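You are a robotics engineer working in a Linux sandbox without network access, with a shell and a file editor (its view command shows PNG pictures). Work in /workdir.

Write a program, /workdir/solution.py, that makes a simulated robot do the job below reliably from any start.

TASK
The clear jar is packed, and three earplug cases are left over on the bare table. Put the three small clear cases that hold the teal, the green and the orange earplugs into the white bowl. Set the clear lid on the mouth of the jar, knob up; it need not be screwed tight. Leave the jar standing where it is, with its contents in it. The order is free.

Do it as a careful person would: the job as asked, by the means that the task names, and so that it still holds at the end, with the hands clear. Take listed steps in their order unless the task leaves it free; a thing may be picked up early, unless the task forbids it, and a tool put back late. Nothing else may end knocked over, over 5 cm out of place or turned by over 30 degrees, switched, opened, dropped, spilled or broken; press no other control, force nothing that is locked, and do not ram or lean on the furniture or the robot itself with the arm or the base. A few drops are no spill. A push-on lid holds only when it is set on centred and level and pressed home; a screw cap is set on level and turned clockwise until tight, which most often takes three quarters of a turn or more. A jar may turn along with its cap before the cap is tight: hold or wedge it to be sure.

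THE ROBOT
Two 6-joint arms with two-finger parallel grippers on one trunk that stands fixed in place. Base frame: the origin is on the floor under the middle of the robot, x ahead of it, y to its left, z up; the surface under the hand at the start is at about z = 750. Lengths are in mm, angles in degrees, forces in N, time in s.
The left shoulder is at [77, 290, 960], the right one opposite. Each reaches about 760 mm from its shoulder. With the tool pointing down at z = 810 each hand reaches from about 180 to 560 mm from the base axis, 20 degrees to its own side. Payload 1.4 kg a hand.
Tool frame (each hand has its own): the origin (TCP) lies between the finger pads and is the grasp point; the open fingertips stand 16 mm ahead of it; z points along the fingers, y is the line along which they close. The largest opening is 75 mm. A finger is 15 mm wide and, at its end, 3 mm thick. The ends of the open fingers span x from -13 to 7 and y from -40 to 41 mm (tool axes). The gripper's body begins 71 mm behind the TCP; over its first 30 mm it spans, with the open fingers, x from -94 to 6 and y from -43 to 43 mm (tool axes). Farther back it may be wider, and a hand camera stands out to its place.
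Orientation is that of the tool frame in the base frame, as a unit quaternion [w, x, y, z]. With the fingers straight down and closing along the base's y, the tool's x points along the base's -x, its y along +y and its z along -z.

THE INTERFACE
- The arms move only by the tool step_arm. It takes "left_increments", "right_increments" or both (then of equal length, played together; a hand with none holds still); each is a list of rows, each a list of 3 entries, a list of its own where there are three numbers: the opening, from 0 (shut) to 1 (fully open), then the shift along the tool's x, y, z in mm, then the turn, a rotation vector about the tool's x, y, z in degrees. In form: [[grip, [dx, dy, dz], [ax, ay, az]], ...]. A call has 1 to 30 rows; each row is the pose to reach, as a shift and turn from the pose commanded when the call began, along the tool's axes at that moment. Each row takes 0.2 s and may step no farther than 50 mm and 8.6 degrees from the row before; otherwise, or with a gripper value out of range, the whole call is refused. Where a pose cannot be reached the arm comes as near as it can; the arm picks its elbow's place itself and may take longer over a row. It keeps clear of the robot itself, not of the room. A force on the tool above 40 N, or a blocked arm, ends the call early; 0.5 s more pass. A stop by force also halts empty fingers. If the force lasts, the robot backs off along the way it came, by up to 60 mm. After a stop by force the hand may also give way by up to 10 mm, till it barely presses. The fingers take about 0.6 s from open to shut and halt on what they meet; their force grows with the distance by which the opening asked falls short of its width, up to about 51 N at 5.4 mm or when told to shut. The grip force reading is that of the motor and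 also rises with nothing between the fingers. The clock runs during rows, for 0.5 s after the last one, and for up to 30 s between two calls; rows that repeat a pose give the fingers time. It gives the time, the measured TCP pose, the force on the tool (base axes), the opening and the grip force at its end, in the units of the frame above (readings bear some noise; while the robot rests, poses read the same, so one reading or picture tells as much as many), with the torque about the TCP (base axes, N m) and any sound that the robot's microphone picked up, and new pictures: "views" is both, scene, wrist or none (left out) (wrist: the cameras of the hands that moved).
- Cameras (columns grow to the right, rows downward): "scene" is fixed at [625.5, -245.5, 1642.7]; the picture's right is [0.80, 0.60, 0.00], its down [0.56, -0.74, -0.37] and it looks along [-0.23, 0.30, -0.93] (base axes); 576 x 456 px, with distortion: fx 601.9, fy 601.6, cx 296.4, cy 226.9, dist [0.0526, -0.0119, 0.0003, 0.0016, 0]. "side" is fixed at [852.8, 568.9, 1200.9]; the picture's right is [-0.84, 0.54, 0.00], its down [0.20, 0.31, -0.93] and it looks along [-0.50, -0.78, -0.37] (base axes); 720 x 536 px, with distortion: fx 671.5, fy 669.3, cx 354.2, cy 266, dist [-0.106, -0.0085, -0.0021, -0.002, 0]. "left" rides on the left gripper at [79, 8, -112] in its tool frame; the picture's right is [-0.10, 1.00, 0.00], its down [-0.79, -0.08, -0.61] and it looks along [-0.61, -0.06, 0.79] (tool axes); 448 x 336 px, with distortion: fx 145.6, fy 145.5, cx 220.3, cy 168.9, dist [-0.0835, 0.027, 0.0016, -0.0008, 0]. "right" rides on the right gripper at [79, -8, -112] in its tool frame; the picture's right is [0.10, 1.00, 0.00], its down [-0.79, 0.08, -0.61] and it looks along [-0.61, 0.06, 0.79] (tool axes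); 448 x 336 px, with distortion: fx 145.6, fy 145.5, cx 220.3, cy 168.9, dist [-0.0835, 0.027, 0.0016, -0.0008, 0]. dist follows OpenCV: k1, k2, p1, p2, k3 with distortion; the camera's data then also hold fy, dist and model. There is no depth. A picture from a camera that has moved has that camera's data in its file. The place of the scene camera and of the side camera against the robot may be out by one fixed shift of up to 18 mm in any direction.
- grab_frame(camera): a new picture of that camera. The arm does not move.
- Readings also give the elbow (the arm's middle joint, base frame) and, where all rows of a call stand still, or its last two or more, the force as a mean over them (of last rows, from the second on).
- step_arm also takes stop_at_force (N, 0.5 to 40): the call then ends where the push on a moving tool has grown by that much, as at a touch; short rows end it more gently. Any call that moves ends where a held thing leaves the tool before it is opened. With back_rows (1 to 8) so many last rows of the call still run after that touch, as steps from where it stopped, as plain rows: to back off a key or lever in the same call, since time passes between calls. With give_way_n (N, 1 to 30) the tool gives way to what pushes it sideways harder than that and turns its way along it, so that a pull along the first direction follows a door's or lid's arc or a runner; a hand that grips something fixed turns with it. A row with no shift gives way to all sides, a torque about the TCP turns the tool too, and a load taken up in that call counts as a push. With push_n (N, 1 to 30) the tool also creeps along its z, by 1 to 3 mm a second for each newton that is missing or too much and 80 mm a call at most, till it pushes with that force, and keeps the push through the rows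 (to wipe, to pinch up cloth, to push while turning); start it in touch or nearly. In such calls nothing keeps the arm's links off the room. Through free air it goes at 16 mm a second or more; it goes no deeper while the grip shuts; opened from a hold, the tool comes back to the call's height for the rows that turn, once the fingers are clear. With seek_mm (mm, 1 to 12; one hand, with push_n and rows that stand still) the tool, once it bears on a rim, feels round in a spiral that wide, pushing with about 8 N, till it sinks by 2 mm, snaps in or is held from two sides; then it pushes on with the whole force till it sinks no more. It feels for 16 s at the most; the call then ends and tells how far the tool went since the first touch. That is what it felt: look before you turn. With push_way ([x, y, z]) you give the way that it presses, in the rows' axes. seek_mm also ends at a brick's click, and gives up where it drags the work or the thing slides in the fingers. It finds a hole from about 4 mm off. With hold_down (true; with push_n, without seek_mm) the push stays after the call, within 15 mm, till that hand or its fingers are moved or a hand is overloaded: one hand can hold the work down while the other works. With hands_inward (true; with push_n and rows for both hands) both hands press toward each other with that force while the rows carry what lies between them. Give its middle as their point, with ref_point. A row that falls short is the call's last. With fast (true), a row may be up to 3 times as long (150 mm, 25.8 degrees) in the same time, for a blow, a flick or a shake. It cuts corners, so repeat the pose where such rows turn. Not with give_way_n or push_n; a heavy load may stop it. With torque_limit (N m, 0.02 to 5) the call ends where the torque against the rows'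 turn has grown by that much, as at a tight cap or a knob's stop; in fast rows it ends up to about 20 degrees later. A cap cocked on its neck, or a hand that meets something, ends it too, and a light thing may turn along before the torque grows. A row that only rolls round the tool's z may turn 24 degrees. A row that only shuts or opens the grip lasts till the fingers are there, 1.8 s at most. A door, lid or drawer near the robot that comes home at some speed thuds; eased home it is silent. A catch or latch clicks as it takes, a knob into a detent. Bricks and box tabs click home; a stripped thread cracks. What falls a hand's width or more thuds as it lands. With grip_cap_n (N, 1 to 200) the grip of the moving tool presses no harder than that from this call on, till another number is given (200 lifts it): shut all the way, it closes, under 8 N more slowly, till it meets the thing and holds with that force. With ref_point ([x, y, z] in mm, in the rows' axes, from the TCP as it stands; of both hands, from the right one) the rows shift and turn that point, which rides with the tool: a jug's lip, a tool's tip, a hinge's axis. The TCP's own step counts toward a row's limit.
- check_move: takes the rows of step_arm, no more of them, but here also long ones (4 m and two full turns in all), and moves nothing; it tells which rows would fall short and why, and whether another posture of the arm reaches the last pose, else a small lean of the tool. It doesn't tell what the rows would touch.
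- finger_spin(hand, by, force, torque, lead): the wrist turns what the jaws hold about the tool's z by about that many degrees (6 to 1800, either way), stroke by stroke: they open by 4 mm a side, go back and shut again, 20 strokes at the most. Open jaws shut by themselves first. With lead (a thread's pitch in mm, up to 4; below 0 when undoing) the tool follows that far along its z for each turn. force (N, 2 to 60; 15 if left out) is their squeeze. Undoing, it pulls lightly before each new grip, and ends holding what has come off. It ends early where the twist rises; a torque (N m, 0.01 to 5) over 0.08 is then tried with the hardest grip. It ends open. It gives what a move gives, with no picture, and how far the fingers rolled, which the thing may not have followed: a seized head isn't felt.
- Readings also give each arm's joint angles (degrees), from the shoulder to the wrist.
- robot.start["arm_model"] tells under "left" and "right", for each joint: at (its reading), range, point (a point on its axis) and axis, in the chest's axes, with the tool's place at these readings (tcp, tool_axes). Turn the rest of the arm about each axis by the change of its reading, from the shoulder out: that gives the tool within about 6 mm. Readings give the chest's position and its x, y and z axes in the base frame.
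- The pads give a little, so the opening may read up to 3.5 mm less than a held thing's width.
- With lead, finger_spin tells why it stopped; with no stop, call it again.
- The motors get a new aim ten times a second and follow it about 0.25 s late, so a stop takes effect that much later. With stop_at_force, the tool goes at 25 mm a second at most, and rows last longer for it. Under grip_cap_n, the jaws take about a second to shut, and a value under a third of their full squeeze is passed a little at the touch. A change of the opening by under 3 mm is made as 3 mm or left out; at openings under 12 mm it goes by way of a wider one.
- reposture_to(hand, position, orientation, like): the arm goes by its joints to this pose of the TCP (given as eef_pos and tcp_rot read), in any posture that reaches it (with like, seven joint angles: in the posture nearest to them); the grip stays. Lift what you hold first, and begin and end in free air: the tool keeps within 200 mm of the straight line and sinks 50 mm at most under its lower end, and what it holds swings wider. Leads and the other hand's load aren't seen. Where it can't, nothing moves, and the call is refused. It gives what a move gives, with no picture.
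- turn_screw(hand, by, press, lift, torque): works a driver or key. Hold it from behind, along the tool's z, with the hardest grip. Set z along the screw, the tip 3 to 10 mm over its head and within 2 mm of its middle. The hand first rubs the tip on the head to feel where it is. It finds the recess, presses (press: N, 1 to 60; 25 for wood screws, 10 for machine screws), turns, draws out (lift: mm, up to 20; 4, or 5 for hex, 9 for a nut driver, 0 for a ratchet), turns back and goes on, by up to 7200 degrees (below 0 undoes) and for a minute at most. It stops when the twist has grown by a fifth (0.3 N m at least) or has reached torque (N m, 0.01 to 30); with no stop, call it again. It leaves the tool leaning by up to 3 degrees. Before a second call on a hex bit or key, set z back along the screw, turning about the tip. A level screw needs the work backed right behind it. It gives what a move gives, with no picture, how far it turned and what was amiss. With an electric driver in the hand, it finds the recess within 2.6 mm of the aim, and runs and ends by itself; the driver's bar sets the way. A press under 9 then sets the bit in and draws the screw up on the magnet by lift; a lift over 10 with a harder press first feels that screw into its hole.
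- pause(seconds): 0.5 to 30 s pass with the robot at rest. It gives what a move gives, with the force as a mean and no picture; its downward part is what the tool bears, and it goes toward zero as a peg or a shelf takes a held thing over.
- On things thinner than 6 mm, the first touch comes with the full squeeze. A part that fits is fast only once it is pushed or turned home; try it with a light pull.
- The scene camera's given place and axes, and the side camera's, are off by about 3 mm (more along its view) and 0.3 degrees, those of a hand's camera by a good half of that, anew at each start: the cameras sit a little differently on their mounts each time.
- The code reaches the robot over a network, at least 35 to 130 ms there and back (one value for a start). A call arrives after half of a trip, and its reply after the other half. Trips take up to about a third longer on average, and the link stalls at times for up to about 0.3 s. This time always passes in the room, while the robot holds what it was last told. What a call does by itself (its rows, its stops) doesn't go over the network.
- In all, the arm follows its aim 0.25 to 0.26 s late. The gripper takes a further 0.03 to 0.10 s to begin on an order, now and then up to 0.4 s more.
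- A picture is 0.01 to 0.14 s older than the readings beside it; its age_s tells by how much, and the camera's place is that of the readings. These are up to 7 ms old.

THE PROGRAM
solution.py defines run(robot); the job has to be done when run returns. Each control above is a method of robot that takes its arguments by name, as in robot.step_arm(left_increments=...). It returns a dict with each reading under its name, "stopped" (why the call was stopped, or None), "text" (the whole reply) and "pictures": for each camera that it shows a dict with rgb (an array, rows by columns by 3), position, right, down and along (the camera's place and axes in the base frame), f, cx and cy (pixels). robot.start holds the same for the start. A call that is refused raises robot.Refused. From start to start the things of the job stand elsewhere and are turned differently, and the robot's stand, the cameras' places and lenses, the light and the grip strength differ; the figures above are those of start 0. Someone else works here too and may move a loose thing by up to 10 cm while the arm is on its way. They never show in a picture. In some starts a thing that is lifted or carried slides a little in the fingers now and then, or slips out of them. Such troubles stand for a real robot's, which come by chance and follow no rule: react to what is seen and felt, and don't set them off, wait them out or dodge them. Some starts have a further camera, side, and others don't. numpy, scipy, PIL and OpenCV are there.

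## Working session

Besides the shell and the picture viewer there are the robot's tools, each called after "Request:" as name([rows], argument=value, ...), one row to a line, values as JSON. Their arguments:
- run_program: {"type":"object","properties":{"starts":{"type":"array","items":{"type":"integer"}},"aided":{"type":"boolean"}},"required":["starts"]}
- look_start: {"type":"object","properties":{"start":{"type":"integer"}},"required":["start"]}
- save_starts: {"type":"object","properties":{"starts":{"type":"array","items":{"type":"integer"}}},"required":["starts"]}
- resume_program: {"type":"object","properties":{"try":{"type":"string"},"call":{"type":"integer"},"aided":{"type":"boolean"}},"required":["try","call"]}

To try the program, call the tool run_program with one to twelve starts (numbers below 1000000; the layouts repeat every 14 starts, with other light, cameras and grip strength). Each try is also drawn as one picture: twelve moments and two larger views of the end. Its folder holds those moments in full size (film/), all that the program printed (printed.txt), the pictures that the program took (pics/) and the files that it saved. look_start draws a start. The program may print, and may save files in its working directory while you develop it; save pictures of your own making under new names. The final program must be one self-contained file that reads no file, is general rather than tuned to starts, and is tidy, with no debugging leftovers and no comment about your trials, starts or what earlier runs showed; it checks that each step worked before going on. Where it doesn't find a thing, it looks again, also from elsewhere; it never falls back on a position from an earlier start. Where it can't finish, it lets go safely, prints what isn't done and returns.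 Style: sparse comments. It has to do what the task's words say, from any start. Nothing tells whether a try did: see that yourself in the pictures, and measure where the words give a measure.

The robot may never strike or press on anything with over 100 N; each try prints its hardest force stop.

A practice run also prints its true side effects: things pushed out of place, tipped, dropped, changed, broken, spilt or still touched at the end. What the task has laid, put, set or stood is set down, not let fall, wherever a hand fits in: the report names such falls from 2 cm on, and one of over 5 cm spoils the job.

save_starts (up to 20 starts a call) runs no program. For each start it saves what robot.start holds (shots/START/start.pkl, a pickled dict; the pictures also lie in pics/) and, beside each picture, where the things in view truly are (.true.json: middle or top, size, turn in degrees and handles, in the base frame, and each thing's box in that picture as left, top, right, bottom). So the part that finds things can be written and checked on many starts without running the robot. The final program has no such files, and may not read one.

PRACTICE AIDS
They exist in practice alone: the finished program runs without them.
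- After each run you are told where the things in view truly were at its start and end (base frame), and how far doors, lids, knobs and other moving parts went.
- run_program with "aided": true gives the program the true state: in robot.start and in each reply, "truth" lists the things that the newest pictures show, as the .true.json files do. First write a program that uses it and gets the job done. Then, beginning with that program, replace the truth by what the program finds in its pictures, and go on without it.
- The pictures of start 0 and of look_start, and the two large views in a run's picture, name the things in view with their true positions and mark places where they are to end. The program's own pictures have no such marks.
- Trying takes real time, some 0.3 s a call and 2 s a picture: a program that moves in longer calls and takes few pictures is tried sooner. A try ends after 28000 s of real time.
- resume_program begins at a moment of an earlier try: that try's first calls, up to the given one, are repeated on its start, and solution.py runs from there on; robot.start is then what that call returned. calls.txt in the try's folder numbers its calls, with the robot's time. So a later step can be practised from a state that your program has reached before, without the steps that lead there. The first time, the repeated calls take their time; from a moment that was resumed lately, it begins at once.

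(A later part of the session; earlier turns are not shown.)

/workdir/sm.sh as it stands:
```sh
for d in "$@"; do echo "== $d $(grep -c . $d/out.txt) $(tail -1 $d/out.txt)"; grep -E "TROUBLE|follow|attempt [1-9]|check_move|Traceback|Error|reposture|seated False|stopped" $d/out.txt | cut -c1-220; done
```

Request:
run_program(starts=[0,7,8,9,10,11,12,13], aided=true)

```text
start 0: the program ran to its end; ended at 318 s after 162 calls; force stops 0; side effects: none; picture: runs/008_start0/film.png
truly, at the start (base frame, mm): earplug case middle [456.0, 34.0, 755.0], turned -19.0 degrees; bowl middle [654.0, -113.0, 773.0], turned 10.0 degrees; earplug case middle [459.0, -67.0, 755.0], turned 125.0 degrees; earplug case middle [374.0, 14.0, 755.0], turned -106.0 degrees; jar lid middle [460.0, 120.0, 772.0], turned 180.0 degrees; knobbed jar middle [620.0, 53.0, 800.0], turned -12.0 degrees; case lid middle [374.0, 14.0, 765.0], turned to -0.0 degrees (shut 0.0, open 170.0); earplug middle [375.0, 21.0, 757.0], turned 167.0 degrees; earplug middle [373.0, 7.0, 757.0], turned -13.0 degrees; case lid middle [456.0, 34.0, 765.0], turned to -0.0 degrees (shut 0.0, open 170.0); earplug middle [449.0, 35.0, 757.0], turned -106.0 degrees; case lid middle [459.0, -67.0, 765.0], turned to -0.0 degrees (shut 0.0, open 170.0); earplug middle [462.0, 32.0, 757.0], turned 74.0 degrees; earplug middle [455.0, -62.0, 757.0], turned -142.0 degrees; earplug middle [464.0, -72.0, 757.0], turned 38.0 degrees; earplug middle [613.0, 54.0, 777.0]
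truly, at the end (base frame, mm): earplug case middle [644.0, -119.0, 762.0], turned -70.0 degrees; bowl middle [652.0, -114.0, 773.0], turned 13.0 degrees; earplug case middle [678.0, -104.0, 769.0], turned 110.0 degrees; earplug case middle [648.0, -122.0, 780.0], turned -75.0 degrees; jar lid middle [635.0, 46.0, 863.0], turned -179.0 degrees; knobbed jar middle [635.0, 46.0, 800.0], turned -10.0 degrees
truly, parts that move: case lid turns from 0 (shut) to 170 (open) degrees: -0 at the start, -0 to -0 on the way, -0 at the end; case lid turns from 0 (shut) to 170 (open) degrees: -0 at the start, -0 to -0 on the way, -0 at the end; case lid turns from 0 (shut) to 170 (open) degrees: -0 at the start, -0 to -0 on the way, -0 at the end; case lid turns from 0 (shut) to 170 (open) degrees: -0 at the start, -0 to -0 on the way, -0 at the end; case lid turns from 0 (shut) to 170 (open) degrees: -0 at the start, -0 to -0 on the way, -0 at the end; case lid turns from 0 (shut) to 170 (open) degrees: -0 at the start, -0 to -0 on the way, -0 at the end; case lid turns from 0 (shut) to 170 (open) degrees: -0 at the start, -0 to -0 on the way, -0 at the end; case lid turns from 0 (shut) to 170 (open) degrees: -0 at the start, -0 to -0 on the way, -0 at the end
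left: [] lid done: True

start 7: the program ran to its end; ended at 380 s after 196 calls; force stops 0; side effects: jar tipped; stock tipped; stock was pushed out of place; jar was pushed out of place; jar/cap was dropped, not set down; picture: runs/008_start7/film.png
truly, at the start (base frame, mm): earplug case middle [442.0, 2.0, 755.0], turned 45.0 degrees; bowl middle [646.0, -168.0, 773.0], turned -160.0 degrees; earplug case middle [403.0, -56.0, 755.0], turned 78.0 degrees; earplug case middle [293.0, 16.0, 755.0], turned 117.0 degrees; jar lid middle [410.0, 120.0, 772.0], turned 180.0 degrees; knobbed jar middle [578.0, 85.0, 800.0], turned -178.0 degrees; case lid middle [403.0, -56.0, 765.0], turned to -0.0 degrees (shut 0.0, open 170.0); earplug middle [402.0, -63.0, 757.0], turned -9.0 degrees; earplug middle [404.0, -49.0, 757.0], turned 171.0 degrees; case lid middle [293.0, 16.0, 765.0], turned to -0.0 degrees (shut 0.0, open 170.0); earplug middle [297.0, 10.0, 757.0], turned 30.0 degrees; earplug middle [289.0, 22.0, 757.0], turned -150.0 degrees; case lid middle [442.0, 2.0, 765.0], turned to -0.0 degrees (shut 0.0, open 170.0); earplug middle [438.0, -4.0, 757.0], turned -42.0 degrees; earplug middle [446.0, 7.0, 757.0], turned 138.0 degrees; earplug middle [571.0, 84.0, 777.0]
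truly, at the end (base frame, mm): earplug case middle [668.0, -164.0, 767.0], turned 104.0 degrees; bowl middle [646.0, -169.0, 773.0], turned -161.0 degrees; earplug case middle [632.0, -173.0, 770.0], turned 108.0 degrees; earplug case middle [666.0, -172.0, 784.0], turned 102.0 degrees; jar lid middle [496.0, -44.0, 804.0], turned -135.0 degrees; knobbed jar middle [446.0, -8.0, 798.0], turned -134.0 degrees; case lid middle [424.0, 6.0, 770.0], turned to -0.0 degrees (shut 0.0, open 170.0); earplug middle [447.0, -8.0, 772.0]; case lid middle [454.0, -11.0, 775.0], turned to -0.0 degrees (shut 0.0, open 170.0); earplug middle [431.0, 0.0, 762.0], turned 50.0 degrees; earplug middle [421.0, 5.0, 762.0], turned -131.0 degrees; stock case middle [447.0, -6.0, 768.0], turned 153.0 degrees; stock case middle [423.0, 6.0, 760.0], turned 141.0 degrees; earplug middle [454.0, -10.0, 762.0]; ceiling light switch middle [-21.0, -497.0, 1302.0], turned to 6.0 degrees (shut -6.0, open 6.0)
truly, parts that move: case lid turns from 0 (shut) to 170 (open) degrees: -0 at the start, -0 to -0 on the way, -0 at the end; case lid turns from 0 (shut) to 170 (open) degrees: -0 at the start, -0 to -0 on the way, -0 at the end; case lid turns from 0 (shut) to 170 (open) degrees: -0 at the start, -0 to -0 on the way, -0 at the end; case lid turns from 0 (shut) to 170 (open) degrees: -0 at the start, -0 to -0 on the way, -0 at the end; case lid turns from 0 (shut) to 170 (open) degrees: -0 at the start, -0 to -0 on the way, -0 at the end; case lid turns from 0 (shut) to 170 (open) degrees: -0 at the start, -0 to -0 on the way, -0 at the end; case lid turns from 0 (shut) to 170 (open) degrees: -0 at the start, -0 to -0 on the way, -0 at the end; case lid turns from 0 (shut) to 170 (open)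 degrees: -0 at the start, -0 to -0 on the way, -0 at the end
left: [] lid done: False

start 8: the program ran to its end; ended at 300 s after 155 calls; force stops 0; side effects: none; picture: runs/008_start8/film.png
truly, at the start (base frame, mm): earplug case middle [447.0, 79.0, 755.0], turned 120.0 degrees; bowl middle [553.0, -31.0, 773.0], turned -178.0 degrees; earplug case middle [435.0, -33.0, 755.0], turned -115.0 degrees; earplug case middle [318.0, 46.0, 755.0], turned 163.0 degrees; jar lid middle [410.0, 170.0, 772.0], turned 180.0 degrees; knobbed jar middle [579.0, 150.0, 800.0], turned 95.0 degrees; case lid middle [318.0, 46.0, 765.0], turned to -0.0 degrees (shut 0.0, open 170.0); earplug middle [311.0, 47.0, 757.0], turned -104.0 degrees; earplug middle [325.0, 45.0, 757.0], turned 76.0 degrees; case lid middle [435.0, -33.0, 765.0], turned to -0.0 degrees (shut 0.0, open 170.0); case lid middle [447.0, 79.0, 765.0], turned to -0.0 degrees (shut 0.0, open 170.0); earplug middle [433.0, -40.0, 757.0], turned -22.0 degrees; earplug middle [443.0, 84.0, 757.0], turned -147.0 degrees; earplug middle [437.0, -27.0, 757.0], turned 158.0 degrees; earplug middle [452.0, 73.0, 757.0], turned 33.0 degrees; case lid middle [579.0, 150.0, 785.0], turned to -0.0 degrees (shut 0.0, open 170.0)
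truly, at the end (base frame, mm): earplug case middle [544.0, -38.0, 762.0], turned 122.0 degrees; bowl middle [553.0, -31.0, 773.0], turned -178.0 degrees; earplug case middle [576.0, -16.0, 769.0], turned -58.0 degrees; earplug case middle [533.0, -43.0, 780.0], turned 119.0 degrees; jar lid middle [585.0, 147.0, 863.0], turned -174.0 degrees; knobbed jar middle [585.0, 147.0, 800.0], turned 99.0 degrees; case lid middle [533.0, -43.0, 790.0], turned to -0.0 degrees (shut 0.0, open 170.0); earplug middle [537.0, -49.0, 782.0], turned 33.0 degrees; earplug middle [529.0, -38.0, 782.0], turned -147.0 degrees
truly, parts that move: case lid turns from 0 (shut) to 170 (open) degrees: -0 at the start, -0 to -0 on the way, -0 at the end; case lid turns from 0 (shut) to 170 (open) degrees: -0 at the start, -0 to -0 on the way, -0 at the end; case lid turns from 0 (shut) to 170 (open) degrees: -0 at the start, -0 to -0 on the way, -0 at the end; case lid turns from 0 (shut) to 170 (open) degrees: -0 at the start, -0 to -0 on the way, -0 at the end; case lid turns from 0 (shut) to 170 (open) degrees: 0 at the start, 0 to 0 on the way, 0 at the end; case lid turns from 0 (shut) to 170 (open) degrees: 0 at the start, 0 to 0 on the way, 0 at the end; case lid turns from 0 (shut) to 170 (open) degrees: 0 at the start, 0 to 0 on the way, 0 at the end; case lid turns from 0 (shut) to 170 (open) degrees: -0 at the start, -0 to -0 on the way, -0 at the end
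left: [] lid done: True

start 9: the program ran to its end; ended at 291 s after 153 calls; force stops 0; side effects: none; picture: runs/008_start9/film.png
truly, at the start (base frame, mm): earplug case middle [349.0, 77.0, 755.0], turned -4.0 degrees; bowl middle [532.0, -106.0, 773.0], turned 118.0 degrees; earplug case middle [323.0, -14.0, 755.0], turned -165.0 degrees; earplug case middle [263.0, 45.0, 755.0], turned 3.0 degrees; jar lid middle [360.0, 170.0, 772.0], turned 180.0 degrees; knobbed jar middle [527.0, 145.0, 800.0], turned -87.0 degrees; case lid middle [323.0, -14.0, 765.0], turned to -0.0 degrees (shut 0.0, open 170.0); earplug middle [317.0, -17.0, 757.0], turned -72.0 degrees; earplug middle [329.0, -12.0, 757.0], turned 108.0 degrees; case lid middle [263.0, 45.0, 765.0], turned to -0.0 degrees (shut 0.0, open 170.0); earplug middle [270.0, 46.0, 757.0], turned 96.0 degrees; earplug middle [256.0, 44.0, 757.0], turned -84.0 degrees; case lid middle [349.0, 77.0, 765.0], turned to -0.0 degrees (shut 0.0, open 170.0); earplug middle [342.0, 76.0, 757.0], turned -91.0 degrees; earplug middle [356.0, 77.0, 757.0], turned 90.0 degrees; case lid middle [527.0, 145.0, 785.0], turned to -0.0 degrees (shut 0.0, open 170.0)
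truly, at the end (base frame, mm): earplug case middle [514.0, -114.0, 767.0], turned -69.0 degrees; bowl middle [533.0, -106.0, 773.0], turned 119.0 degrees; earplug case middle [550.0, -99.0, 766.0], turned 111.0 degrees; earplug case middle [546.0, -102.0, 783.0], turned -68.0 degrees; jar lid middle [531.0, 144.0, 863.0], turned -175.0 degrees; knobbed jar middle [531.0, 144.0, 800.0], turned -92.0 degrees; case lid middle [517.0, -113.0, 776.0], turned to -0.0 degrees (shut 0.0, open 170.0); earplug middle [518.0, -120.0, 768.0], turned 25.0 degrees; earplug middle [511.0, -108.0, 769.0], turned -155.0 degrees; case lid middle [553.0, 542.0, 769.0], turned to -0.0 degrees (shut 0.0, open 170.0); earplug middle [530.0, 150.0, 777.0]; case lid middle [531.0, 144.0, 785.0], turned to -0.0 degrees (shut 0.0, open 170.0); spare case middle [553.0, 542.0, 759.0], turned -96.0 degrees; stock case middle [531.0, 144.0, 775.0], turned -91.0 degrees; case lid middle [544.0, -103.0, 793.0], turned to -0.0 degrees (shut 0.0, open 170.0); case lid middle [531.0, 144.0, 767.0], turned to -0.0 degrees (shut 0.0, open 170.0)
truly, parts that move: case lid turns from 0 (shut) to 170 (open) degrees: -0 at the start, -0 to -0 on the way, -0 at the end; case lid turns from 0 (shut) to 170 (open) degrees: -0 at the start, -0 to -0 on the way, -0 at the end; case lid turns from 0 (shut) to 170 (open) degrees: -0 at the start, -0 to -0 on the way, -0 at the end; case lid turns from 0 (shut) to 170 (open) degrees: -0 at the start, -0 to -0 on the way, -0 at the end; case lid turns from 0 (shut) to 170 (open) degrees: -0 at the start, -0 to -0 on the way, -0 at the end; case lid turns from 0 (shut) to 170 (open) degrees: -0 at the start, -0 to -0 on the way, -0 at the end; case lid turns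 from 0 (shut) to 170 (open) degrees: -0 at the start, -0 to -0 on the way, -0 at the end; case lid turns from 0 (shut) to 170 (open) degrees: -0 at the start, -0 to -0 on the way, -0 at the end
left: [] lid done: True

start 10: the program ran to its end; ended at 311 s after 156 calls; force stops 0; side effects: none; picture: runs/008_start10/film.png
truly, at the start (base frame, mm): earplug case middle [382.0, 102.0, 755.0], turned 88.0 degrees; bowl middle [603.0, -133.0, 773.0], turned 93.0 degrees; earplug case middle [409.0, -27.0, 755.0], turned 141.0 degrees; earplug case middle [333.0, 45.0, 755.0], turned -153.0 degrees; jar lid middle [460.0, 170.0, 772.0], turned 180.0 degrees; knobbed jar middle [612.0, 197.0, 800.0], turned -121.0 degrees; case lid middle [382.0, 102.0, 765.0], turned to -0.0 degrees (shut 0.0, open 170.0); case lid middle [333.0, 45.0, 765.0], turned to -0.0 degrees (shut 0.0, open 170.0); earplug middle [382.0, 108.0, 757.0], turned -179.0 degrees; earplug middle [383.0, 95.0, 757.0], turned 1.0 degrees; earplug middle [339.0, 49.0, 757.0], turned 120.0 degrees; earplug middle [327.0, 41.0, 757.0], turned -60.0 degrees; case lid middle [409.0, -27.0, 765.0], turned to -0.0 degrees (shut 0.0, open 170.0); earplug middle [403.0, -24.0, 757.0], turned -126.0 degrees; earplug middle [415.0, -31.0, 757.0], turned 55.0 degrees; case lid middle [612.0, 197.0, 785.0], turned to -0.0 degrees (shut 0.0, open 170.0)
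truly, at the end (base frame, mm): earplug case middle [573.0, -143.0, 772.0], turned 107.0 degrees; bowl middle [603.0, -133.0, 773.0], turned 93.0 degrees; earplug case middle [629.0, -126.0, 768.0], turned 106.0 degrees; earplug case middle [608.0, -133.0, 778.0], turned 107.0 degrees; jar lid middle [616.0, 196.0, 863.0], turned -172.0 degrees; knobbed jar middle [616.0, 196.0, 800.0], turned -117.0 degrees; earplug middle [578.0, -149.0, 771.0], turned 22.0 degrees; case lid middle [579.0, -141.0, 779.0], turned to -0.0 degrees (shut 0.0, open 170.0); earplug middle [574.0, -136.0, 771.0], turned -163.0 degrees
truly, parts that move: case lid turns from 0 (shut) to 170 (open) degrees: -0 at the start, -0 to -0 on the way, -0 at the end; case lid turns from 0 (shut) to 170 (open) degrees: -0 at the start, -0 to -0 on the way, -0 at the end; case lid turns from 0 (shut) to 170 (open) degrees: -0 at the start, -0 to -0 on the way, -0 at the end; case lid turns from 0 (shut) to 170 (open) degrees: -0 at the start, -0 to -0 on the way, -0 at the end; case lid turns from 0 (shut) to 170 (open) degrees: -0 at the start, -0 to -0 on the way, -0 at the end; case lid turns from 0 (shut) to 170 (open) degrees: -0 at the start, -0 to -0 on the way, -0 at the end; case lid turns from 0 (shut) to 170 (open) degrees: -0 at the start, -0 to -0 on the way, -0 at the end; case lid turns from 0 (shut) to 170 (open) degrees: -0 at the start, -0 to -0 on the way, -0 at the end
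left: [] lid done: True

start 11: the program ran to its end; ended at 296 s after 155 calls; force stops 0; side effects: none; picture: runs/008_start11/film.png
truly, at the start (base frame, mm): earplug case middle [451.0, -26.0, 755.0], turned -133.0 degrees; bowl middle [669.0, -140.0, 773.0], turned -169.0 degrees; earplug case middle [419.0, -114.0, 755.0], turned -142.0 degrees; earplug case middle [294.0, 19.0, 755.0], turned -118.0 degrees; jar lid middle [410.0, 70.0, 772.0], turned 180.0 degrees; knobbed jar middle [578.0, 96.0, 800.0], turned 173.0 degrees; case lid middle [294.0, 19.0, 765.0], turned to -0.0 degrees (shut 0.0, open 170.0); earplug middle [296.0, 25.0, 757.0], turned 155.0 degrees; earplug middle [291.0, 12.0, 757.0], turned -25.0 degrees; case lid middle [451.0, -26.0, 765.0], turned to -0.0 degrees (shut 0.0, open 170.0); case lid middle [419.0, -114.0, 765.0], turned to -0.0 degrees (shut 0.0, open 170.0); earplug middle [447.0, -31.0, 757.0], turned -40.0 degrees; earplug middle [455.0, -20.0, 757.0], turned 140.0 degrees; earplug middle [414.0, -119.0, 757.0], turned -49.0 degrees; earplug middle [424.0, -109.0, 757.0], turned 131.0 degrees; earplug middle [570.0, 95.0, 777.0]
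truly, at the end (base frame, mm): earplug case middle [694.0, -137.0, 768.0], turned -76.0 degrees; bowl middle [668.0, -141.0, 773.0], turned -168.0 degrees; earplug case middle [664.0, -152.0, 771.0], turned -76.0 degrees; earplug case middle [643.0, -149.0, 779.0], turned -75.0 degrees; jar lid middle [587.0, 89.0, 863.0], turned -168.0 degrees; knobbed jar middle [587.0, 89.0, 800.0], turned 174.0 degrees; case lid middle [603.0, 442.0, 769.0], turned to -0.0 degrees (shut 0.0, open 170.0); spare case middle [603.0, 442.0, 759.0], turned -96.0 degrees
truly, parts that move: case lid turns from 0 (shut) to 170 (open) degrees: -0 at the start, -0 to -0 on the way, -0 at the end; case lid turns from 0 (shut) to 170 (open) degrees: -0 at the start, -0 to -0 on the way, -0 at the end; case lid turns from 0 (shut) to 170 (open) degrees: -0 at the start, -0 to -0 on the way, -0 at the end; case lid turns from 0 (shut) to 170 (open) degrees: -0 at the start, -0 to -0 on the way, -0 at the end; case lid turns from 0 (shut) to 170 (open) degrees: -0 at the start, -0 to -0 on the way, -0 at the end; case lid turns from 0 (shut) to 170 (open) degrees: -0 at the start, -0 to -0 on the way, -0 at the end; case lid turns from 0 (shut) to 170 (open) degrees: -0 at the start, -0 to -0 on the way, -0 at the end; case lid turns from 0 (shut) to 170 (open) degrees: -0 at the start, -0 to -0 on the way, -0 at the end
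left: [] lid done: True

start 12: the program ran to its end; ended at 360 s after 185 calls; force stops 0; side effects: jar was pushed out of place; picture: runs/008_start12/film.png
truly, at the start (base frame, mm): earplug case middle [450.0, 27.0, 755.0], turned 138.0 degrees; bowl middle [570.0, -201.0, 773.0], turned -112.0 degrees; earplug case middle [410.0, -60.0, 755.0], turned -85.0 degrees; earplug case middle [324.0, 5.0, 755.0], turned 90.0 degrees; jar lid middle [410.0, 120.0, 772.0], turned 180.0 degrees; knobbed jar middle [575.0, 81.0, 800.0], turned -102.0 degrees; case lid middle [324.0, 5.0, 765.0], turned to -0.0 degrees (shut 0.0, open 170.0); case lid middle [410.0, -60.0, 765.0], turned to -0.0 degrees (shut 0.0, open 170.0); earplug middle [323.0, 12.0, 757.0], turned -177.0 degrees; earplug middle [411.0, -67.0, 757.0], turned 8.0 degrees; earplug middle [325.0, -2.0, 757.0], turned 3.0 degrees; earplug middle [409.0, -53.0, 757.0], turned -172.0 degrees; case lid middle [450.0, 27.0, 765.0], turned to -0.0 degrees (shut 0.0, open 170.0); earplug middle [445.0, 31.0, 757.0], turned -129.0 degrees; earplug middle [456.0, 23.0, 757.0], turned 51.0 degrees; case lid middle [575.0, 81.0, 785.0], turned to -0.0 degrees (shut 0.0, open 170.0)
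truly, at the end (base frame, mm): earplug case middle [554.0, -204.0, 766.0], turned 101.0 degrees; bowl middle [570.0, -201.0, 773.0], turned -112.0 degrees; earplug case middle [594.0, -198.0, 767.0], turned -79.0 degrees; earplug case middle [587.0, -209.0, 785.0], turned 101.0 degrees; jar lid middle [503.0, -8.0, 863.0], turned 172.0 degrees; knobbed jar middle [503.0, -8.0, 800.0], turned -111.0 degrees; case lid middle [555.0, -204.0, 776.0], turned to -0.0 degrees (shut 0.0, open 170.0); earplug middle [556.0, -211.0, 768.0], turned 14.0 degrees; earplug middle [552.0, -198.0, 768.0], turned -166.0 degrees; case lid middle [585.0, -209.0, 795.0], turned to -0.0 degrees (shut 0.0, open 170.0); earplug middle [589.0, -216.0, 787.0], turned 14.0 degrees; earplug middle [585.0, -203.0, 787.0], turned -167.0 degrees; case lid middle [590.0, -199.0, 777.0], turned to -0.0 degrees (shut 0.0, open 170.0); earplug middle [592.0, -205.0, 769.0], turned 15.0 degrees; case lid middle [603.0, 492.0, 769.0], turned to -0.0 degrees (shut 0.0, open 170.0); earplug middle [589.0, -192.0, 769.0], turned -165.0 degrees
truly, parts that move: case lid turns from 0 (shut) to 170 (open) degrees: -0 at the start, -0 to -0 on the way, -0 at the end; case lid turns from 0 (shut) to 170 (open) degrees: -0 at the start, -0 to -0 on the way, -0 at the end; case lid turns from 0 (shut) to 170 (open) degrees: -0 at the start, -0 to -0 on the way, -0 at the end; case lid turns from 0 (shut) to 170 (open) degrees: -0 at the start, -0 to -0 on the way, -0 at the end; case lid turns from 0 (shut) to 170 (open) degrees: -0 at the start, -0 to -0 on the way, -0 at the end; case lid turns from 0 (shut) to 170 (open) degrees: -0 at the start, -0 to -0 on the way, -0 at the end; case lid turns from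 0 (shut) to 170 (open) degrees: -0 at the start, -0 to -0 on the way, -0 at the end; case lid turns from 0 (shut) to 170 (open) degrees: -0 at the start, -0 to -0 on the way, -0 at the end
left: [] lid done: False

start 13: the program ran to its end; ended at 367 s after 191 calls; force stops 1, the hardest at 40 N; side effects: jar was pushed out of place; picture: runs/008_start13/film.png
truly, at the start (base frame, mm): earplug case middle [376.0, -31.0, 755.0], turned -89.0 degrees; bowl middle [578.0, -225.0, 773.0], turned 60.0 degrees; earplug case middle [386.0, -115.0, 755.0], turned 18.0 degrees; earplug case middle [292.0, -20.0, 755.0], turned -158.0 degrees; jar lid middle [410.0, 70.0, 772.0], turned 180.0 degrees; knobbed jar middle [585.0, 65.0, 800.0], turned 162.0 degrees; case lid middle [386.0, -115.0, 765.0], turned to -0.0 degrees (shut 0.0, open 170.0); earplug middle [380.0, -118.0, 757.0], turned -69.0 degrees; case lid middle [292.0, -20.0, 765.0], turned to -0.0 degrees (shut 0.0, open 170.0); earplug middle [392.0, -112.0, 757.0], turned 111.0 degrees; case lid middle [376.0, -31.0, 765.0], turned to -0.0 degrees (shut 0.0, open 170.0); earplug middle [298.0, -17.0, 757.0], turned 116.0 degrees; earplug middle [286.0, -23.0, 757.0], turned -65.0 degrees; earplug middle [377.0, -38.0, 757.0], turned 4.0 degrees; earplug middle [375.0, -24.0, 757.0], turned -176.0 degrees; earplug middle [578.0, 66.0, 777.0]
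truly, at the end (base frame, mm): earplug case middle [567.0, -229.0, 764.0], turned -80.0 degrees; bowl middle [578.0, -225.0, 773.0], turned 60.0 degrees; earplug case middle [605.0, -221.0, 768.0], turned -81.0 degrees; earplug case middle [596.0, -214.0, 785.0], turned 102.0 degrees; jar lid middle [445.0, 52.0, 863.0], turned -178.0 degrees; knobbed jar middle [445.0, 52.0, 800.0], turned 158.0 degrees; case lid middle [567.0, -228.0, 774.0], turned to -0.0 degrees (shut 0.0, open 170.0); earplug middle [566.0, -236.0, 767.0], turned 13.0 degrees; earplug middle [563.0, -223.0, 766.0], turned -168.0 degrees; case lid middle [593.0, -214.0, 794.0], turned to -0.0 degrees (shut 0.0, open 170.0); earplug middle [594.0, -221.0, 785.0], turned 14.0 degrees; earplug middle [591.0, -206.0, 785.0], turned -165.0 degrees; case lid middle [600.0, -222.0, 778.0], turned to -0.0 degrees (shut 0.0, open 170.0); earplug middle [602.0, -229.0, 769.0], turned 11.0 degrees; earplug middle [600.0, -215.0, 769.0], turned -169.0 degrees; case lid middle [444.0, 53.0, 785.0], turned to -0.0 degrees (shut 0.0, open 170.0)
truly, parts that move: case lid turns from 0 (shut) to 170 (open) degrees: -0 at the start, -0 to -0 on the way, -0 at the end; case lid turns from 0 (shut) to 170 (open) degrees: -0 at the start, -0 to -0 on the way, -0 at the end; case lid turns from 0 (shut) to 170 (open) degrees: -0 at the start, -0 to -0 on the way, -0 at the end; case lid turns from 0 (shut) to 170 (open) degrees: -0 at the start, -0 to -0 on the way, -0 at the end; case lid turns from 0 (shut) to 170 (open) degrees: -0 at the start, -0 to -0 on the way, -0 at the end; case lid turns from 0 (shut) to 170 (open) degrees: -0 at the start, -0 to -0 on the way, -0 at the end; case lid turns from 0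 (shut) to 170 (open) degrees: -0 at the start, -0 to -0 on the way, -0 at the end; case lid turns from 0 (shut) to 170 (open) degrees: -0 at the start, -0 to -0 on the way, -0 at the end
left: [] lid done: False
```

```bash
cd /workdir; sh sm.sh runs/008*; for s in 7 12 13; do echo; echo "=== $s"; grep -n -E "^\[[0-9]+\] (attempt|lid |seated|TROUBLE|survey jar|survey lid|locate jar|locate lid|before release|released|gripped|lifted|hold)" runs/008_start$s/out.txt | tail -n +17 | sed -E "s/\[\('earpl.*\('jar l'/.. ('jar l'/" | cut -c1-230 | tail -42; done
```

```text
== runs/008_start0 167 [162] real time 444.2950005531311
== runs/008_start10 162 [156] real time 418.91219210624695
== runs/008_start11 160 [155] real time 407.14266538619995
== runs/008_start12 190 [185] real time 488.888032913208
[145] seated False
[169] follow jar 0.21 [111.6 115.6  -0. ]
[169] TROUBLE the jar is not where it was
== runs/008_start13 213 [191] real time 511.520925283432
[147] seated False
[170] follow jar 0.18 [106.8 122.7   0. ]
[170] TROUBLE the jar is not where it was
stopped in row 15 (left hand): the force on the tool passed its limit at 40 N (the readings are from after the stop); the commanded pose is now the measured one
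[175] TROUBLE the left arm stopped: stopped in row 15 (left hand): the force on the tool passed its limit at 40 N (the readings are from after the stop); the commanded pose is now the measured one
[190] reposture [ 0.3 -0.1 -0.1  0.1  0.  -0. ]
== runs/008_start7 221 [196] real time 545.8803658485413
[152] seated False
[175] follow jar 0.22 [103.9 121.2  -0. ]
[175] TROUBLE the jar is not where it was
stopped in row 19 (left hand): the arm was blocked; the commanded pose is now the measured one
[180] TROUBLE the left arm stopped: stopped in row 19 (left hand): the arm was blocked; the commanded pose is now the measured one
[195] reposture [ 0.3 -0.2 -0.1  0.   0.   0. ]
== runs/008_start8 160 [155] real time 410.73761773109436
== runs/008_start9 159 [153] real time 402.1979637145996

=== 7
77:[69] before release .. ('jar l', [410, 120, 772], 0, None), ('knobb', [578, 85, 800], 0, None)]
79:[71] released .. ('jar l', [410, 120, 772], 0, None), ('knobb', [578, 85, 800], 0, None)]
84:[77] survey jar 0.81 [584.8  79.5 750. ] vs true [ 6.8 -5.5]
85:[77] survey lid 0.95 [416.8 112.9 750. ] vs true [ 6.8 -7.1]
99:[91] gripped .. ('jar l', [410, 120, 772], 0, None), ('knobb', [578, 85, 800], 0, None)]
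101:[93] lifted .. ('jar l', [410, 120, 772], 0, None), ('knobb', [578, 85, 800], 0, None)]
102:[94] hold 0.79 [-2.5 -0.7  2.1  5.6  0.   0.2]
106:[99] hold 0.39 [ -0.5  -0.4   2.1   5.2 -13.7   0. ]
110:[101] hold 0.43 [-2.9 -0.8  1.   0.3 -8.6  0. ]
115:[105] before release .. ('jar l', [410, 120, 772], 0, None), ('knobb', [578, 85, 800], 0, None)]
117:[107] released .. ('jar l', [410, 120, 772], 0, None), ('knobb', [578, 85, 800], 0, None)]
122:[113] survey jar 0.81 [584.8  79.6 750. ] vs true [ 6.8 -5.4]
123:[113] survey lid 0.96 [416.8 112.9 750. ] vs true [ 6.8 -7.1]
133:[129] gripped .. ('jar l', [412, 120, 772], 0, None), ('knobb', [578, 85, 800], 0, None)]
135:[131] lifted .. ('jar l', [409, 121, 810], 1, None), ('knobb', [578, 85, 800], 0, None)]
136:[132] hold 0.84 [ 1.3  0.5  0.2 -0.4  0.8  0. ]
139:[136] hold 0.68 [ 0.6 -0.   0.3 -0.3 -1.4  0. ]
141:[136] attempt 0
143:[138] lid 0.68 0.77 err [ 6.2 -9.7  2.6 -1.2 -1.1 -0. ] knob [0.8 1.2 3.7] rel [ -6.2   3.8 118.3] [-7.9  2.8] true [ -8.   5. 118.] tilt 7
145:[140] lid 0.67 0.76 err [  6.1 -10.    3.2  -1.3  -1.2  -0.1] knob [0.2 1.3 4.9] rel [ -4.9   2.5 111.6] [-8.3  3.8] true [ -7.   4. 112.] tilt 8
147:[142] lid 0.67 0.76 err [ 6.6 -9.8  3.3 -1.4 -1.3  0.1] knob [0.1 1.1 4.4] rel [ -5.    3.4 100.7] [-7.4  3.4] true [ -7.   5. 101.] tilt 8
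149:[144] lid 0.6 0.73 err [ 6.7 -9.5  3.7 -1.4 -1.1  0.2] knob [2.7 2.2 2.3] rel [-3.   1.6 96.1] [-10.    4.7] true [-3.  1. 95.] tilt 9
151:[146] lid 0.77 0.79 err [ 7.3 -9.4  1.2 -1.4 -1.5  0.4] knob [3.1 1.8 2.2] rel [-0.8  0.2 90.6] [-2.4  0.1] true [ 2. -1. 91.] tilt 2
152:[148] before release .. ('jar l', [587, 83, 864], 2, None), ('knobb', [585, 84, 801], 2, None)]
154:[150] released .. ('jar l', [584, 85, 863], 0, None), ('knobb', [584, 85, 800], 0, None)]
156:[152] lid 0.74 0.77 err [  7.3 -10.3   0.5  -1.1  -1.3   0.3] knob [20.8  2.3 26.3] rel [-0.6 -0.4 89. ] [-5.   2.6] true [ 0.  0. 91.] tilt 0
157:[152] seated False
160:[156] survey jar 0.78 [590.9  79.8 750. ] vs true [ 6.9 -5.2]
163:[162] lid 0.78 0.81 err [  8.  -10.9   0.1  -1.2  -1.3   0.6] knob [25.9 -1.4 39.2] rel [-1.3 -0.1 88.7] [-4.2  2.3] true [ 0.  0. 91.] tilt 0
165:[165] lid 0.74 0.78 err [  8.  -10.7   1.6  -1.1  -1.1   0.6] knob [ 5.5 -1.  11.2] rel [-3.9  1.8 91.4] [-1.2 -0.3] true [ 0.  0. 91.] tilt 0
168:[169] gripped .. ('jar l', [585, 86, 863], 1, None), ('knobb', [585, 85, 801], 1, None)]
170:[171] lifted .. ('jar l', [582, 86, 898], 1, None), ('knobb', [581, 86, 835], 1, None)]
171:[172] hold 0.65 [ 3.7 -0.  -1.9 -3.1 -5.7  0. ]
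173:[175] hold 0.67 [-0.   0.1  0.3 -0.1  0.2 -0. ]
177:[175] TROUBLE the jar is not where it was
205:[180] TROUBLE the left arm stopped: stopped in row 19 (left hand): the arm was blocked; the commanded pose is now the measured one
210:[188] before release .. ('jar l', [451, -4, 859], 41, None), ('knobb', [418, 20, 812], 41, None)]
212:[190] released .. ('jar l', [449, -5, 860], 41, None), ('knobb', [417, 20, 812], 41, None)]
217:[196] survey jar -0.05 [596.6  73.9 750. ] vs true [150.6  81.9]
218:[196] locate jar 0.45  [463.2 -19.5 750. ] vs true [ 17.2 -11.5]
219:[196] locate lid 0.42  [454.  -33.2 750. ] vs true [-42.   10.8]

=== 12
74:[65] before release .. ('jar l', [410, 120, 772], 0, None), ('knobb', [575, 81, 800], 0, None)]
76:[67] released .. ('jar l', [410, 120, 772], 0, None), ('knobb', [575, 81, 800], 0, None)]
81:[72] survey jar 0.74 [572.5  79.2 750. ] vs true [-2.5 -1.8]
82:[72] survey lid 0.98 [408.9 118.4 750. ] vs true [-1.1 -1.6]
96:[86] gripped .. ('jar l', [410, 120, 772], 0, None), ('knobb', [575, 81, 800], 0, None)]
98:[88] lifted .. ('jar l', [410, 120, 772], 0, None), ('knobb', [575, 81, 800], 0, None)]
99:[89] hold 0.85 [ 3.9  0.4 -3.9  1.1 -4.  -0. ]
103:[94] hold 0.58 [ -1.6  -0.4   1.5  -1.9 -10.2   0.3]
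107:[96] hold 0.63 [-4.5 -0.9  2.7 -1.  -6.7  0.5]
111:[99] before release .. ('jar l', [410, 120, 772], 0, None), ('knobb', [575, 81, 800], 0, None)]
113:[101] released .. ('jar l', [410, 120, 772], 0, None), ('knobb', [575, 81, 800], 0, None)]
118:[106] survey jar 0.75 [572.5  79.2 750. ] vs true [-2.5 -1.8]
119:[106] survey lid 0.98 [408.9 118.4 750. ] vs true [-1.1 -1.6]
129:[122] gripped .. ('jar l', [412, 118, 773], 1, None), ('knobb', [575, 81, 800], 0, None)]
131:[124] lifted .. ('jar l', [411, 118, 811], 1, None), ('knobb', [575, 81, 800], 0, None)]
132:[125] hold 0.84 [ 2.2 -1.5 -0.1  0.2  0.5  0. ]
135:[129] hold 0.6 [ 1.  -0.6 -0.1 -0.7 -0.8  0. ]
137:[129] attempt 0
139:[131] lid 0.69 0.74 err [-1.4 -5.9  4.9 -2.3 -1.3  0.8] knob [ 1.2 -1.3  6.3] rel [ -6.9   3.  121. ] [-9.6  3.2] true [ -9.   4. 121.] tilt 7
141:[133] lid 0.64 0.72 err [-1.2 -6.2  5.6 -2.2 -1.4  0.9] knob [1.1 0.3 6.9] rel [ -5.    3.6 112.2] [-7.6  4.6] true [ -7.   5. 112.] tilt 6
143:[135] lid 0.68 0.75 err [-0.5 -6.4  4.9 -2.3 -1.4  1.2] knob [ 0.6 -1.5  7.1] rel [ -1.2   1.5 100.3] [-8.8  2.8] true [ -4.   4. 101.] tilt 6
145:[137] lid 0.67 0.74 err [-0.9 -7.2  4.6 -2.2 -1.2  1. ] knob [ 0.1 -0.7  7.2] rel [ 0.3 -1.1 95. ] [-6.1  3.7] true [-2.  0. 96.] tilt 6
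147:[139] lid 0.74 0.77 err [ 0.3 -6.6  3.7 -2.  -1.3  1.5] knob [ 1.1 -1.   6. ] rel [-1.   1.4 91.5] [-1.5 -0.2] true [ 0.  1. 92.] tilt 0
148:[141] before release .. ('jar l', [578, 80, 865], 0, None), ('knobb', [577, 80, 800], 0, None)]
150:[143] released .. ('jar l', [577, 80, 863], 0, None), ('knobb', [577, 80, 800], 0, None)]
152:[145] lid 0.79 0.8 err [-0.3 -7.   1.9 -2.  -1.5  1.3] knob [26.1 -0.3 34.7] rel [-2.   1.  89.5] [-4.9  2.4] true [ 0.  0. 91.] tilt 0
153:[145] seated False
156:[149] survey jar 0.74 [575.   78.2 750. ] vs true [-2.  -1.8]
159:[155] lid 0.79 0.81 err [ 0.2 -7.2  1.8 -2.  -1.8  1.5] knob [21.6 -2.4 36.3] rel [-2.2  1.  89.2] [-5.3  2.5] true [ 0.  0. 91.] tilt 0
162:[159] lid 0.75 0.77 err [-0.6 -7.2  3.2 -2.1 -1.6  1.1] knob [ 9.7  1.5 15.6] rel [-4.8  2.6 90.9] [-1.4  0.2] true [ 0.  0. 91.] tilt 0
165:[163] gripped .. ('jar l', [578, 80, 863], 1, None), ('knobb', [578, 79, 801], 1, None)]
167:[165] lifted .. ('jar l', [575, 81, 893], 2, None), ('knobb', [573, 81, 831], 2, None)]
168:[166] hold 0.64 [ 3.9 -2.6 -3.1 -4.8 -4.9 -0. ]
170:[169] hold 0.69 [ 2.4 -1.1 -2.4 -0.8 -2.  -0. ]
174:[169] TROUBLE the jar is not where it was
180:[178] before release .. ('jar l', [503, -8, 863], 0, None), ('knobb', [503, -8, 800], 0, None)]
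182:[180] released .. ('jar l', [503, -8, 863], 0, None), ('knobb', [503, -8, 800], 0, None)]
186:[185] survey jar -0.01 [580.4  73.2 750. ] vs true [77.4 81.2]
187:[185] locate jar 0.78  [501.   -8.5 750. ] vs true [-2.  -0.5]
188:[185] locate lid 0.36  [768.8 115.3 750. ] vs true [265.8 123.3]

=== 13
73:[66] before release .. ('jar l', [410, 70, 772], 0, None), ('knobb', [585, 65, 800], 0, None)]
75:[68] released .. ('jar l', [410, 70, 772], 0, None), ('knobb', [585, 65, 800], 0, None)]
80:[73] survey jar 0.81 [585.8  69.4 750. ] vs true [0.8 4.4]
81:[73] survey lid 1.03 [411.1  74.9 750. ] vs true [1.1 4.9]
95:[88] gripped .. ('jar l', [410, 70, 772], 0, None), ('knobb', [585, 65, 800], 0, None)]
97:[90] lifted .. ('jar l', [410, 70, 772], 0, None), ('knobb', [585, 65, 800], 0, None)]
98:[91] hold 0.6 [ 0.1  0.6  0.4 -0.   0.9  0.1]
101:[95] hold 0.56 [-7.  -1.   5.1  2.1 -8.5 -0.1]
105:[97] hold 0.6 [ -4.9  -0.4   4.    1.3 -10.2  -0.1]
109:[100] before release .. ('jar l', [410, 70, 772], 0, None), ('knobb', [585, 65, 800], 0, None)]
111:[102] released .. ('jar l', [410, 70, 772], 0, None), ('knobb', [585, 65, 800], 0, None)]
116:[107] survey jar 0.8 [585.8  69.4 750. ] vs true [0.8 4.4]
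117:[107] survey lid 1.03 [411.   74.9 750. ] vs true [1.  4.9]
127:[124] gripped .. ('jar l', [410, 68, 772], 0, None), ('knobb', [585, 65, 800], 0, None)]
129:[126] lifted .. ('jar l', [408, 68, 810], 0, None), ('knobb', [585, 65, 800], 0, None)]
130:[127] hold 0.91 [ 0.4 -1.8  0.3  0.1 -0.5 -0. ]
133:[131] hold 0.6 [ 1.  -0.3 -0.2 -1.1 -1.6  0. ]
135:[131] attempt 0
137:[133] lid 0.7 0.8 err [ 1.2  4.4 -8.3  2.2  0.5 -0.1] knob [ 0.4 -1.6  4.1] rel [ -5.2   6.1 115.5] [-7.7  3. ] true [ -7.   8. 116.] tilt 6
139:[135] lid 0.71 0.81 err [ 1.5  5.5 -6.8  2.1  0.4  0. ] knob [-0.1 -1.6  5.2] rel [ -3.4   1.7 111. ] [-8.3  4.1] true [ -6.   4. 112.] tilt 6
141:[137] lid 0.65 0.76 err [ 1.5  6.4 -6.4  2.1  0.4  0. ] knob [ 0.2 -1.1  4.3] rel [-7.   3.8 99.6] [-7.4  3.8] true [ -9.   5. 100.] tilt 6
143:[139] lid 0.68 0.8 err [ 1.5  7.  -6.8  2.1  0.5  0. ] knob [-0.5 -1.9  4.5] rel [ 0.2 -0.4 96.5] [-8.1  2.8] true [-2.  1. 96.] tilt 7
145:[141] lid 0.75 0.82 err [ 0.6  6.4 -6.3  2.   0.7 -0.4] knob [ 0.1 -1.3  3.6] rel [-1.6  0.4 92.1] [-0.4  0.1] true [-1.  0. 92.] tilt 1
146:[143] before release .. ('jar l', [587, 62, 863], 1, None), ('knobb', [587, 62, 801], 1, None)]
148:[145] released .. ('jar l', [586, 62, 863], 0, None), ('knobb', [586, 62, 800], 0, None)]
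150:[147] lid 0.8 0.84 err [ 0.5  6.  -8.2  2.2  0.6 -0.4] knob [27.2 -0.3 35.8] rel [-0.6  0.5 88.8] [-4.4  3.7] true [ 0.  0. 91.] tilt 0
151:[147] seated False
154:[151] survey jar 0.79 [586.7  67.  750. ] vs true [0.7 5. ]
157:[157] lid 0.79 0.83 err [ 1.   6.4 -7.   2.3  0.5 -0.2] knob [22.5 -3.6 34.2] rel [-0.6  0.4 90.2] [-6.6  3. ] true [ 0.  0. 91.] tilt 0
159:[160] lid 0.77 0.83 err [ 1.4  6.8 -6.4  2.1  0.7 -0. ] knob [ 6.8 -0.5 14.6] rel [-3.2  2.1 91.3] [-0.7  0.2] true [ 0.  0. 91.] tilt 0
162:[164] gripped .. ('jar l', [586, 62, 863], 0, None), ('knobb', [586, 62, 800], 0, None)]
164:[166] lifted .. ('jar l', [582, 63, 890], 2, None), ('knobb', [581, 64, 827], 2, None)]
165:[167] hold 0.63 [ 2.2 -2.  -3.  -3.3 -6.  -0. ]
167:[170] hold 0.68 [ 2.6 -1.2 -2.  -1.4 -2.3 -0. ]
171:[170] TROUBLE the jar is not where it was
197:[175] TROUBLE the left arm stopped: stopped in row 15 (left hand): the force on the tool passed its limit at 40 N (the readings are from after the stop); the commanded pose is now the measured one
202:[183] before release .. ('jar l', [447, 50, 863], 1, None), ('knobb', [446, 51, 801], 1, None)]
204:[185] released .. ('jar l', [445, 52, 863], 0, None), ('knobb', [445, 52, 800], 0, None)]
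209:[191] survey jar 0.01 [584.9  62.  750. ] vs true [139.9  10. ]
210:[191] locate jar 0.8  [446.4  57.3 750. ] vs true [1.4 5.3]
211:[191] locate lid 0.31  [ 217.3 -139.8  750. ] vs true [-227.7 -191.8]
```

```bash
cd /workdir; ls runs/008_start7/ | grep -E "o_1[4-6]"; ls runs/008_start7/pics | tail -22 | tr '\n' ' '; python - <<'E'
import cv2,numpy as np
a=cv2.imread('runs/008_start7/o_152_lid.png'); b=cv2.imread('runs/008_start7/o_165_lid.png')
def c(a): return np.hstack([a[40:230,130:330],a[40:230,448+130:448+330]])
cv2.imwrite('v/tmp.png',cv2.resize(np.vstack([c(a),c(b)]),None,fx=3,fy=3,interpolation=cv2.INTER_CUBIC))
E
grep -h -B1 "seated" runs/007*/out.txt runs/008*/out.txt | grep " lid " | cut -c1-200
```

```text
o_140_lid.png
o_142_lid.png
o_144_lid.png
o_146_lid.png
o_152_lid.png
o_156_survey.png
o_162_lid.png
o_165_lid.png
185_left.json 185_left.png 189_left.json 189_left.png 193_scene.json 193_scene.png 195_scene.json 195_scene.png 196_left.json 196_left.png 199_left.json 199_left.png 200_scene.json 200_scene.png 205_scene.json 205_scene.png 213_scene.json 213_scene.png 215_scene.json 215_scene.png 221_scene.json 221_scene.png [146] lid 0.8 0.82 err [ 0.6  3.5 -2.9  2.3 -1.9  0.6] knob [22.8 -0.5 29.8] rel [-3.   1.7 90.6] [-2.5  2. ] true [ 0.  0. 91.] tilt 0
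[158] lid 0.83 0.83 err [  1.8 -11.8   0.    3.4  -1.9  -1.4] knob [23.2  2.1 28.4] rel [-2.3  0.2 91.4] [ 0.1 -0.6] true [ 0.  0. 91.] tilt 0
[150] lid 0.87 0.87 err [ 5.9  1.8 -8.5  1.9  2.5 -1. ] knob [18.   1.3 37. ] rel [-2.9  1.2 91.4] [-0.  -0.8] true [ 0.  0. 91.] tilt 0
[144] lid 0.82 0.83 err [-13.1   0.7   6.9  -0.4  -3.1   0.3] knob [24.  -0.9 28.6] rel [-1.1  0.2 90.8] [-2.4  0.8] true [ 0.  0. 91.] tilt 0
[146] lid 0.78 0.8 err [ 0.7 10.   0.1 -0.3 -2.7  1.4] knob [21.7 -0.8 31.5] rel [-2.1  1.9 91.6] [-3.7  1.1] true [ 0.  0. 91.] tilt 0
[145] lid 0.88 0.87 err [ -2.7  -0.7 -12.    2.1   1.9  -1.1] knob [23.  -0.4 33.6] rel [-1.5  0.7 90.5] [-3.5  1. ] true [ 0.  0. 91.] tilt 0
[158] lid 0.84 0.86 err [  6.8  -0.1 -15.2   2.4   3.6  -1.6] knob [22.4  1.9 28.1] rel [-1.5  1.3 91.9] [ 0.  -0.4] true [ 0.  0. 91.] tilt 0
[152] lid 0.68 0.73 err [-5.4  4.2 -6.1  0.5  2.5 -0.3] knob [23.1 -2.5 38. ] rel [-3.6  0.3 92.3] [ 0.7 -1.4] true [ 0.  0. 91.] tilt 0
[151] lid 0.79 0.8 err [ 2.3 -6.3  3.2  0.  -1.4 -0.5] knob [23.9 -0.7 34.5] rel [-0.9 -0.  90.9] [-1.4 -0.6] true [ 0.  0. 91.] tilt 0
[145] lid 0.79 0.8 err [-0.3 -7.   1.9 -2.  -1.5  1.3] knob [26.1 -0.3 34.7] rel [-2.   1.  89.5] [-4.9  2.4] true [ 0.  0. 91.] tilt 0
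[147] lid 0.8 0.84 err [ 0.5  6.  -8.2  2.2  0.6 -0.4] knob [27.2 -0.3 35.8] rel [-0.6  0.5 88.8] [-4.4  3.7] true [ 0.  0. 91.] tilt 0
[152] lid 0.74 0.77 err [  7.3 -10.3   0.5  -1.1  -1.3   0.3] knob [20.8  2.3 26.3] rel [-0.6 -0.4 89. ] [-5.   2.6] true [ 0.  0. 91.] tilt 0
[151] lid 0.73 0.75 err [-8.1  3.  -5.8  1.3  1.5 -0.7] knob [12.9 -1.  32.6] rel [-1.6  1.2 92.3] [ 0.5 -0.5] true [ 0.  0. 91.] tilt 0
[149] lid 0.79 0.79 err [-7.3  7.5 -2.3 -0.3  0.9  4.7] knob [12.3 -1.6 35.6] rel [-2.  -0.2 92.9] [ 0.6 -1.6] true [ 0.  0. 91.] tilt 0
```

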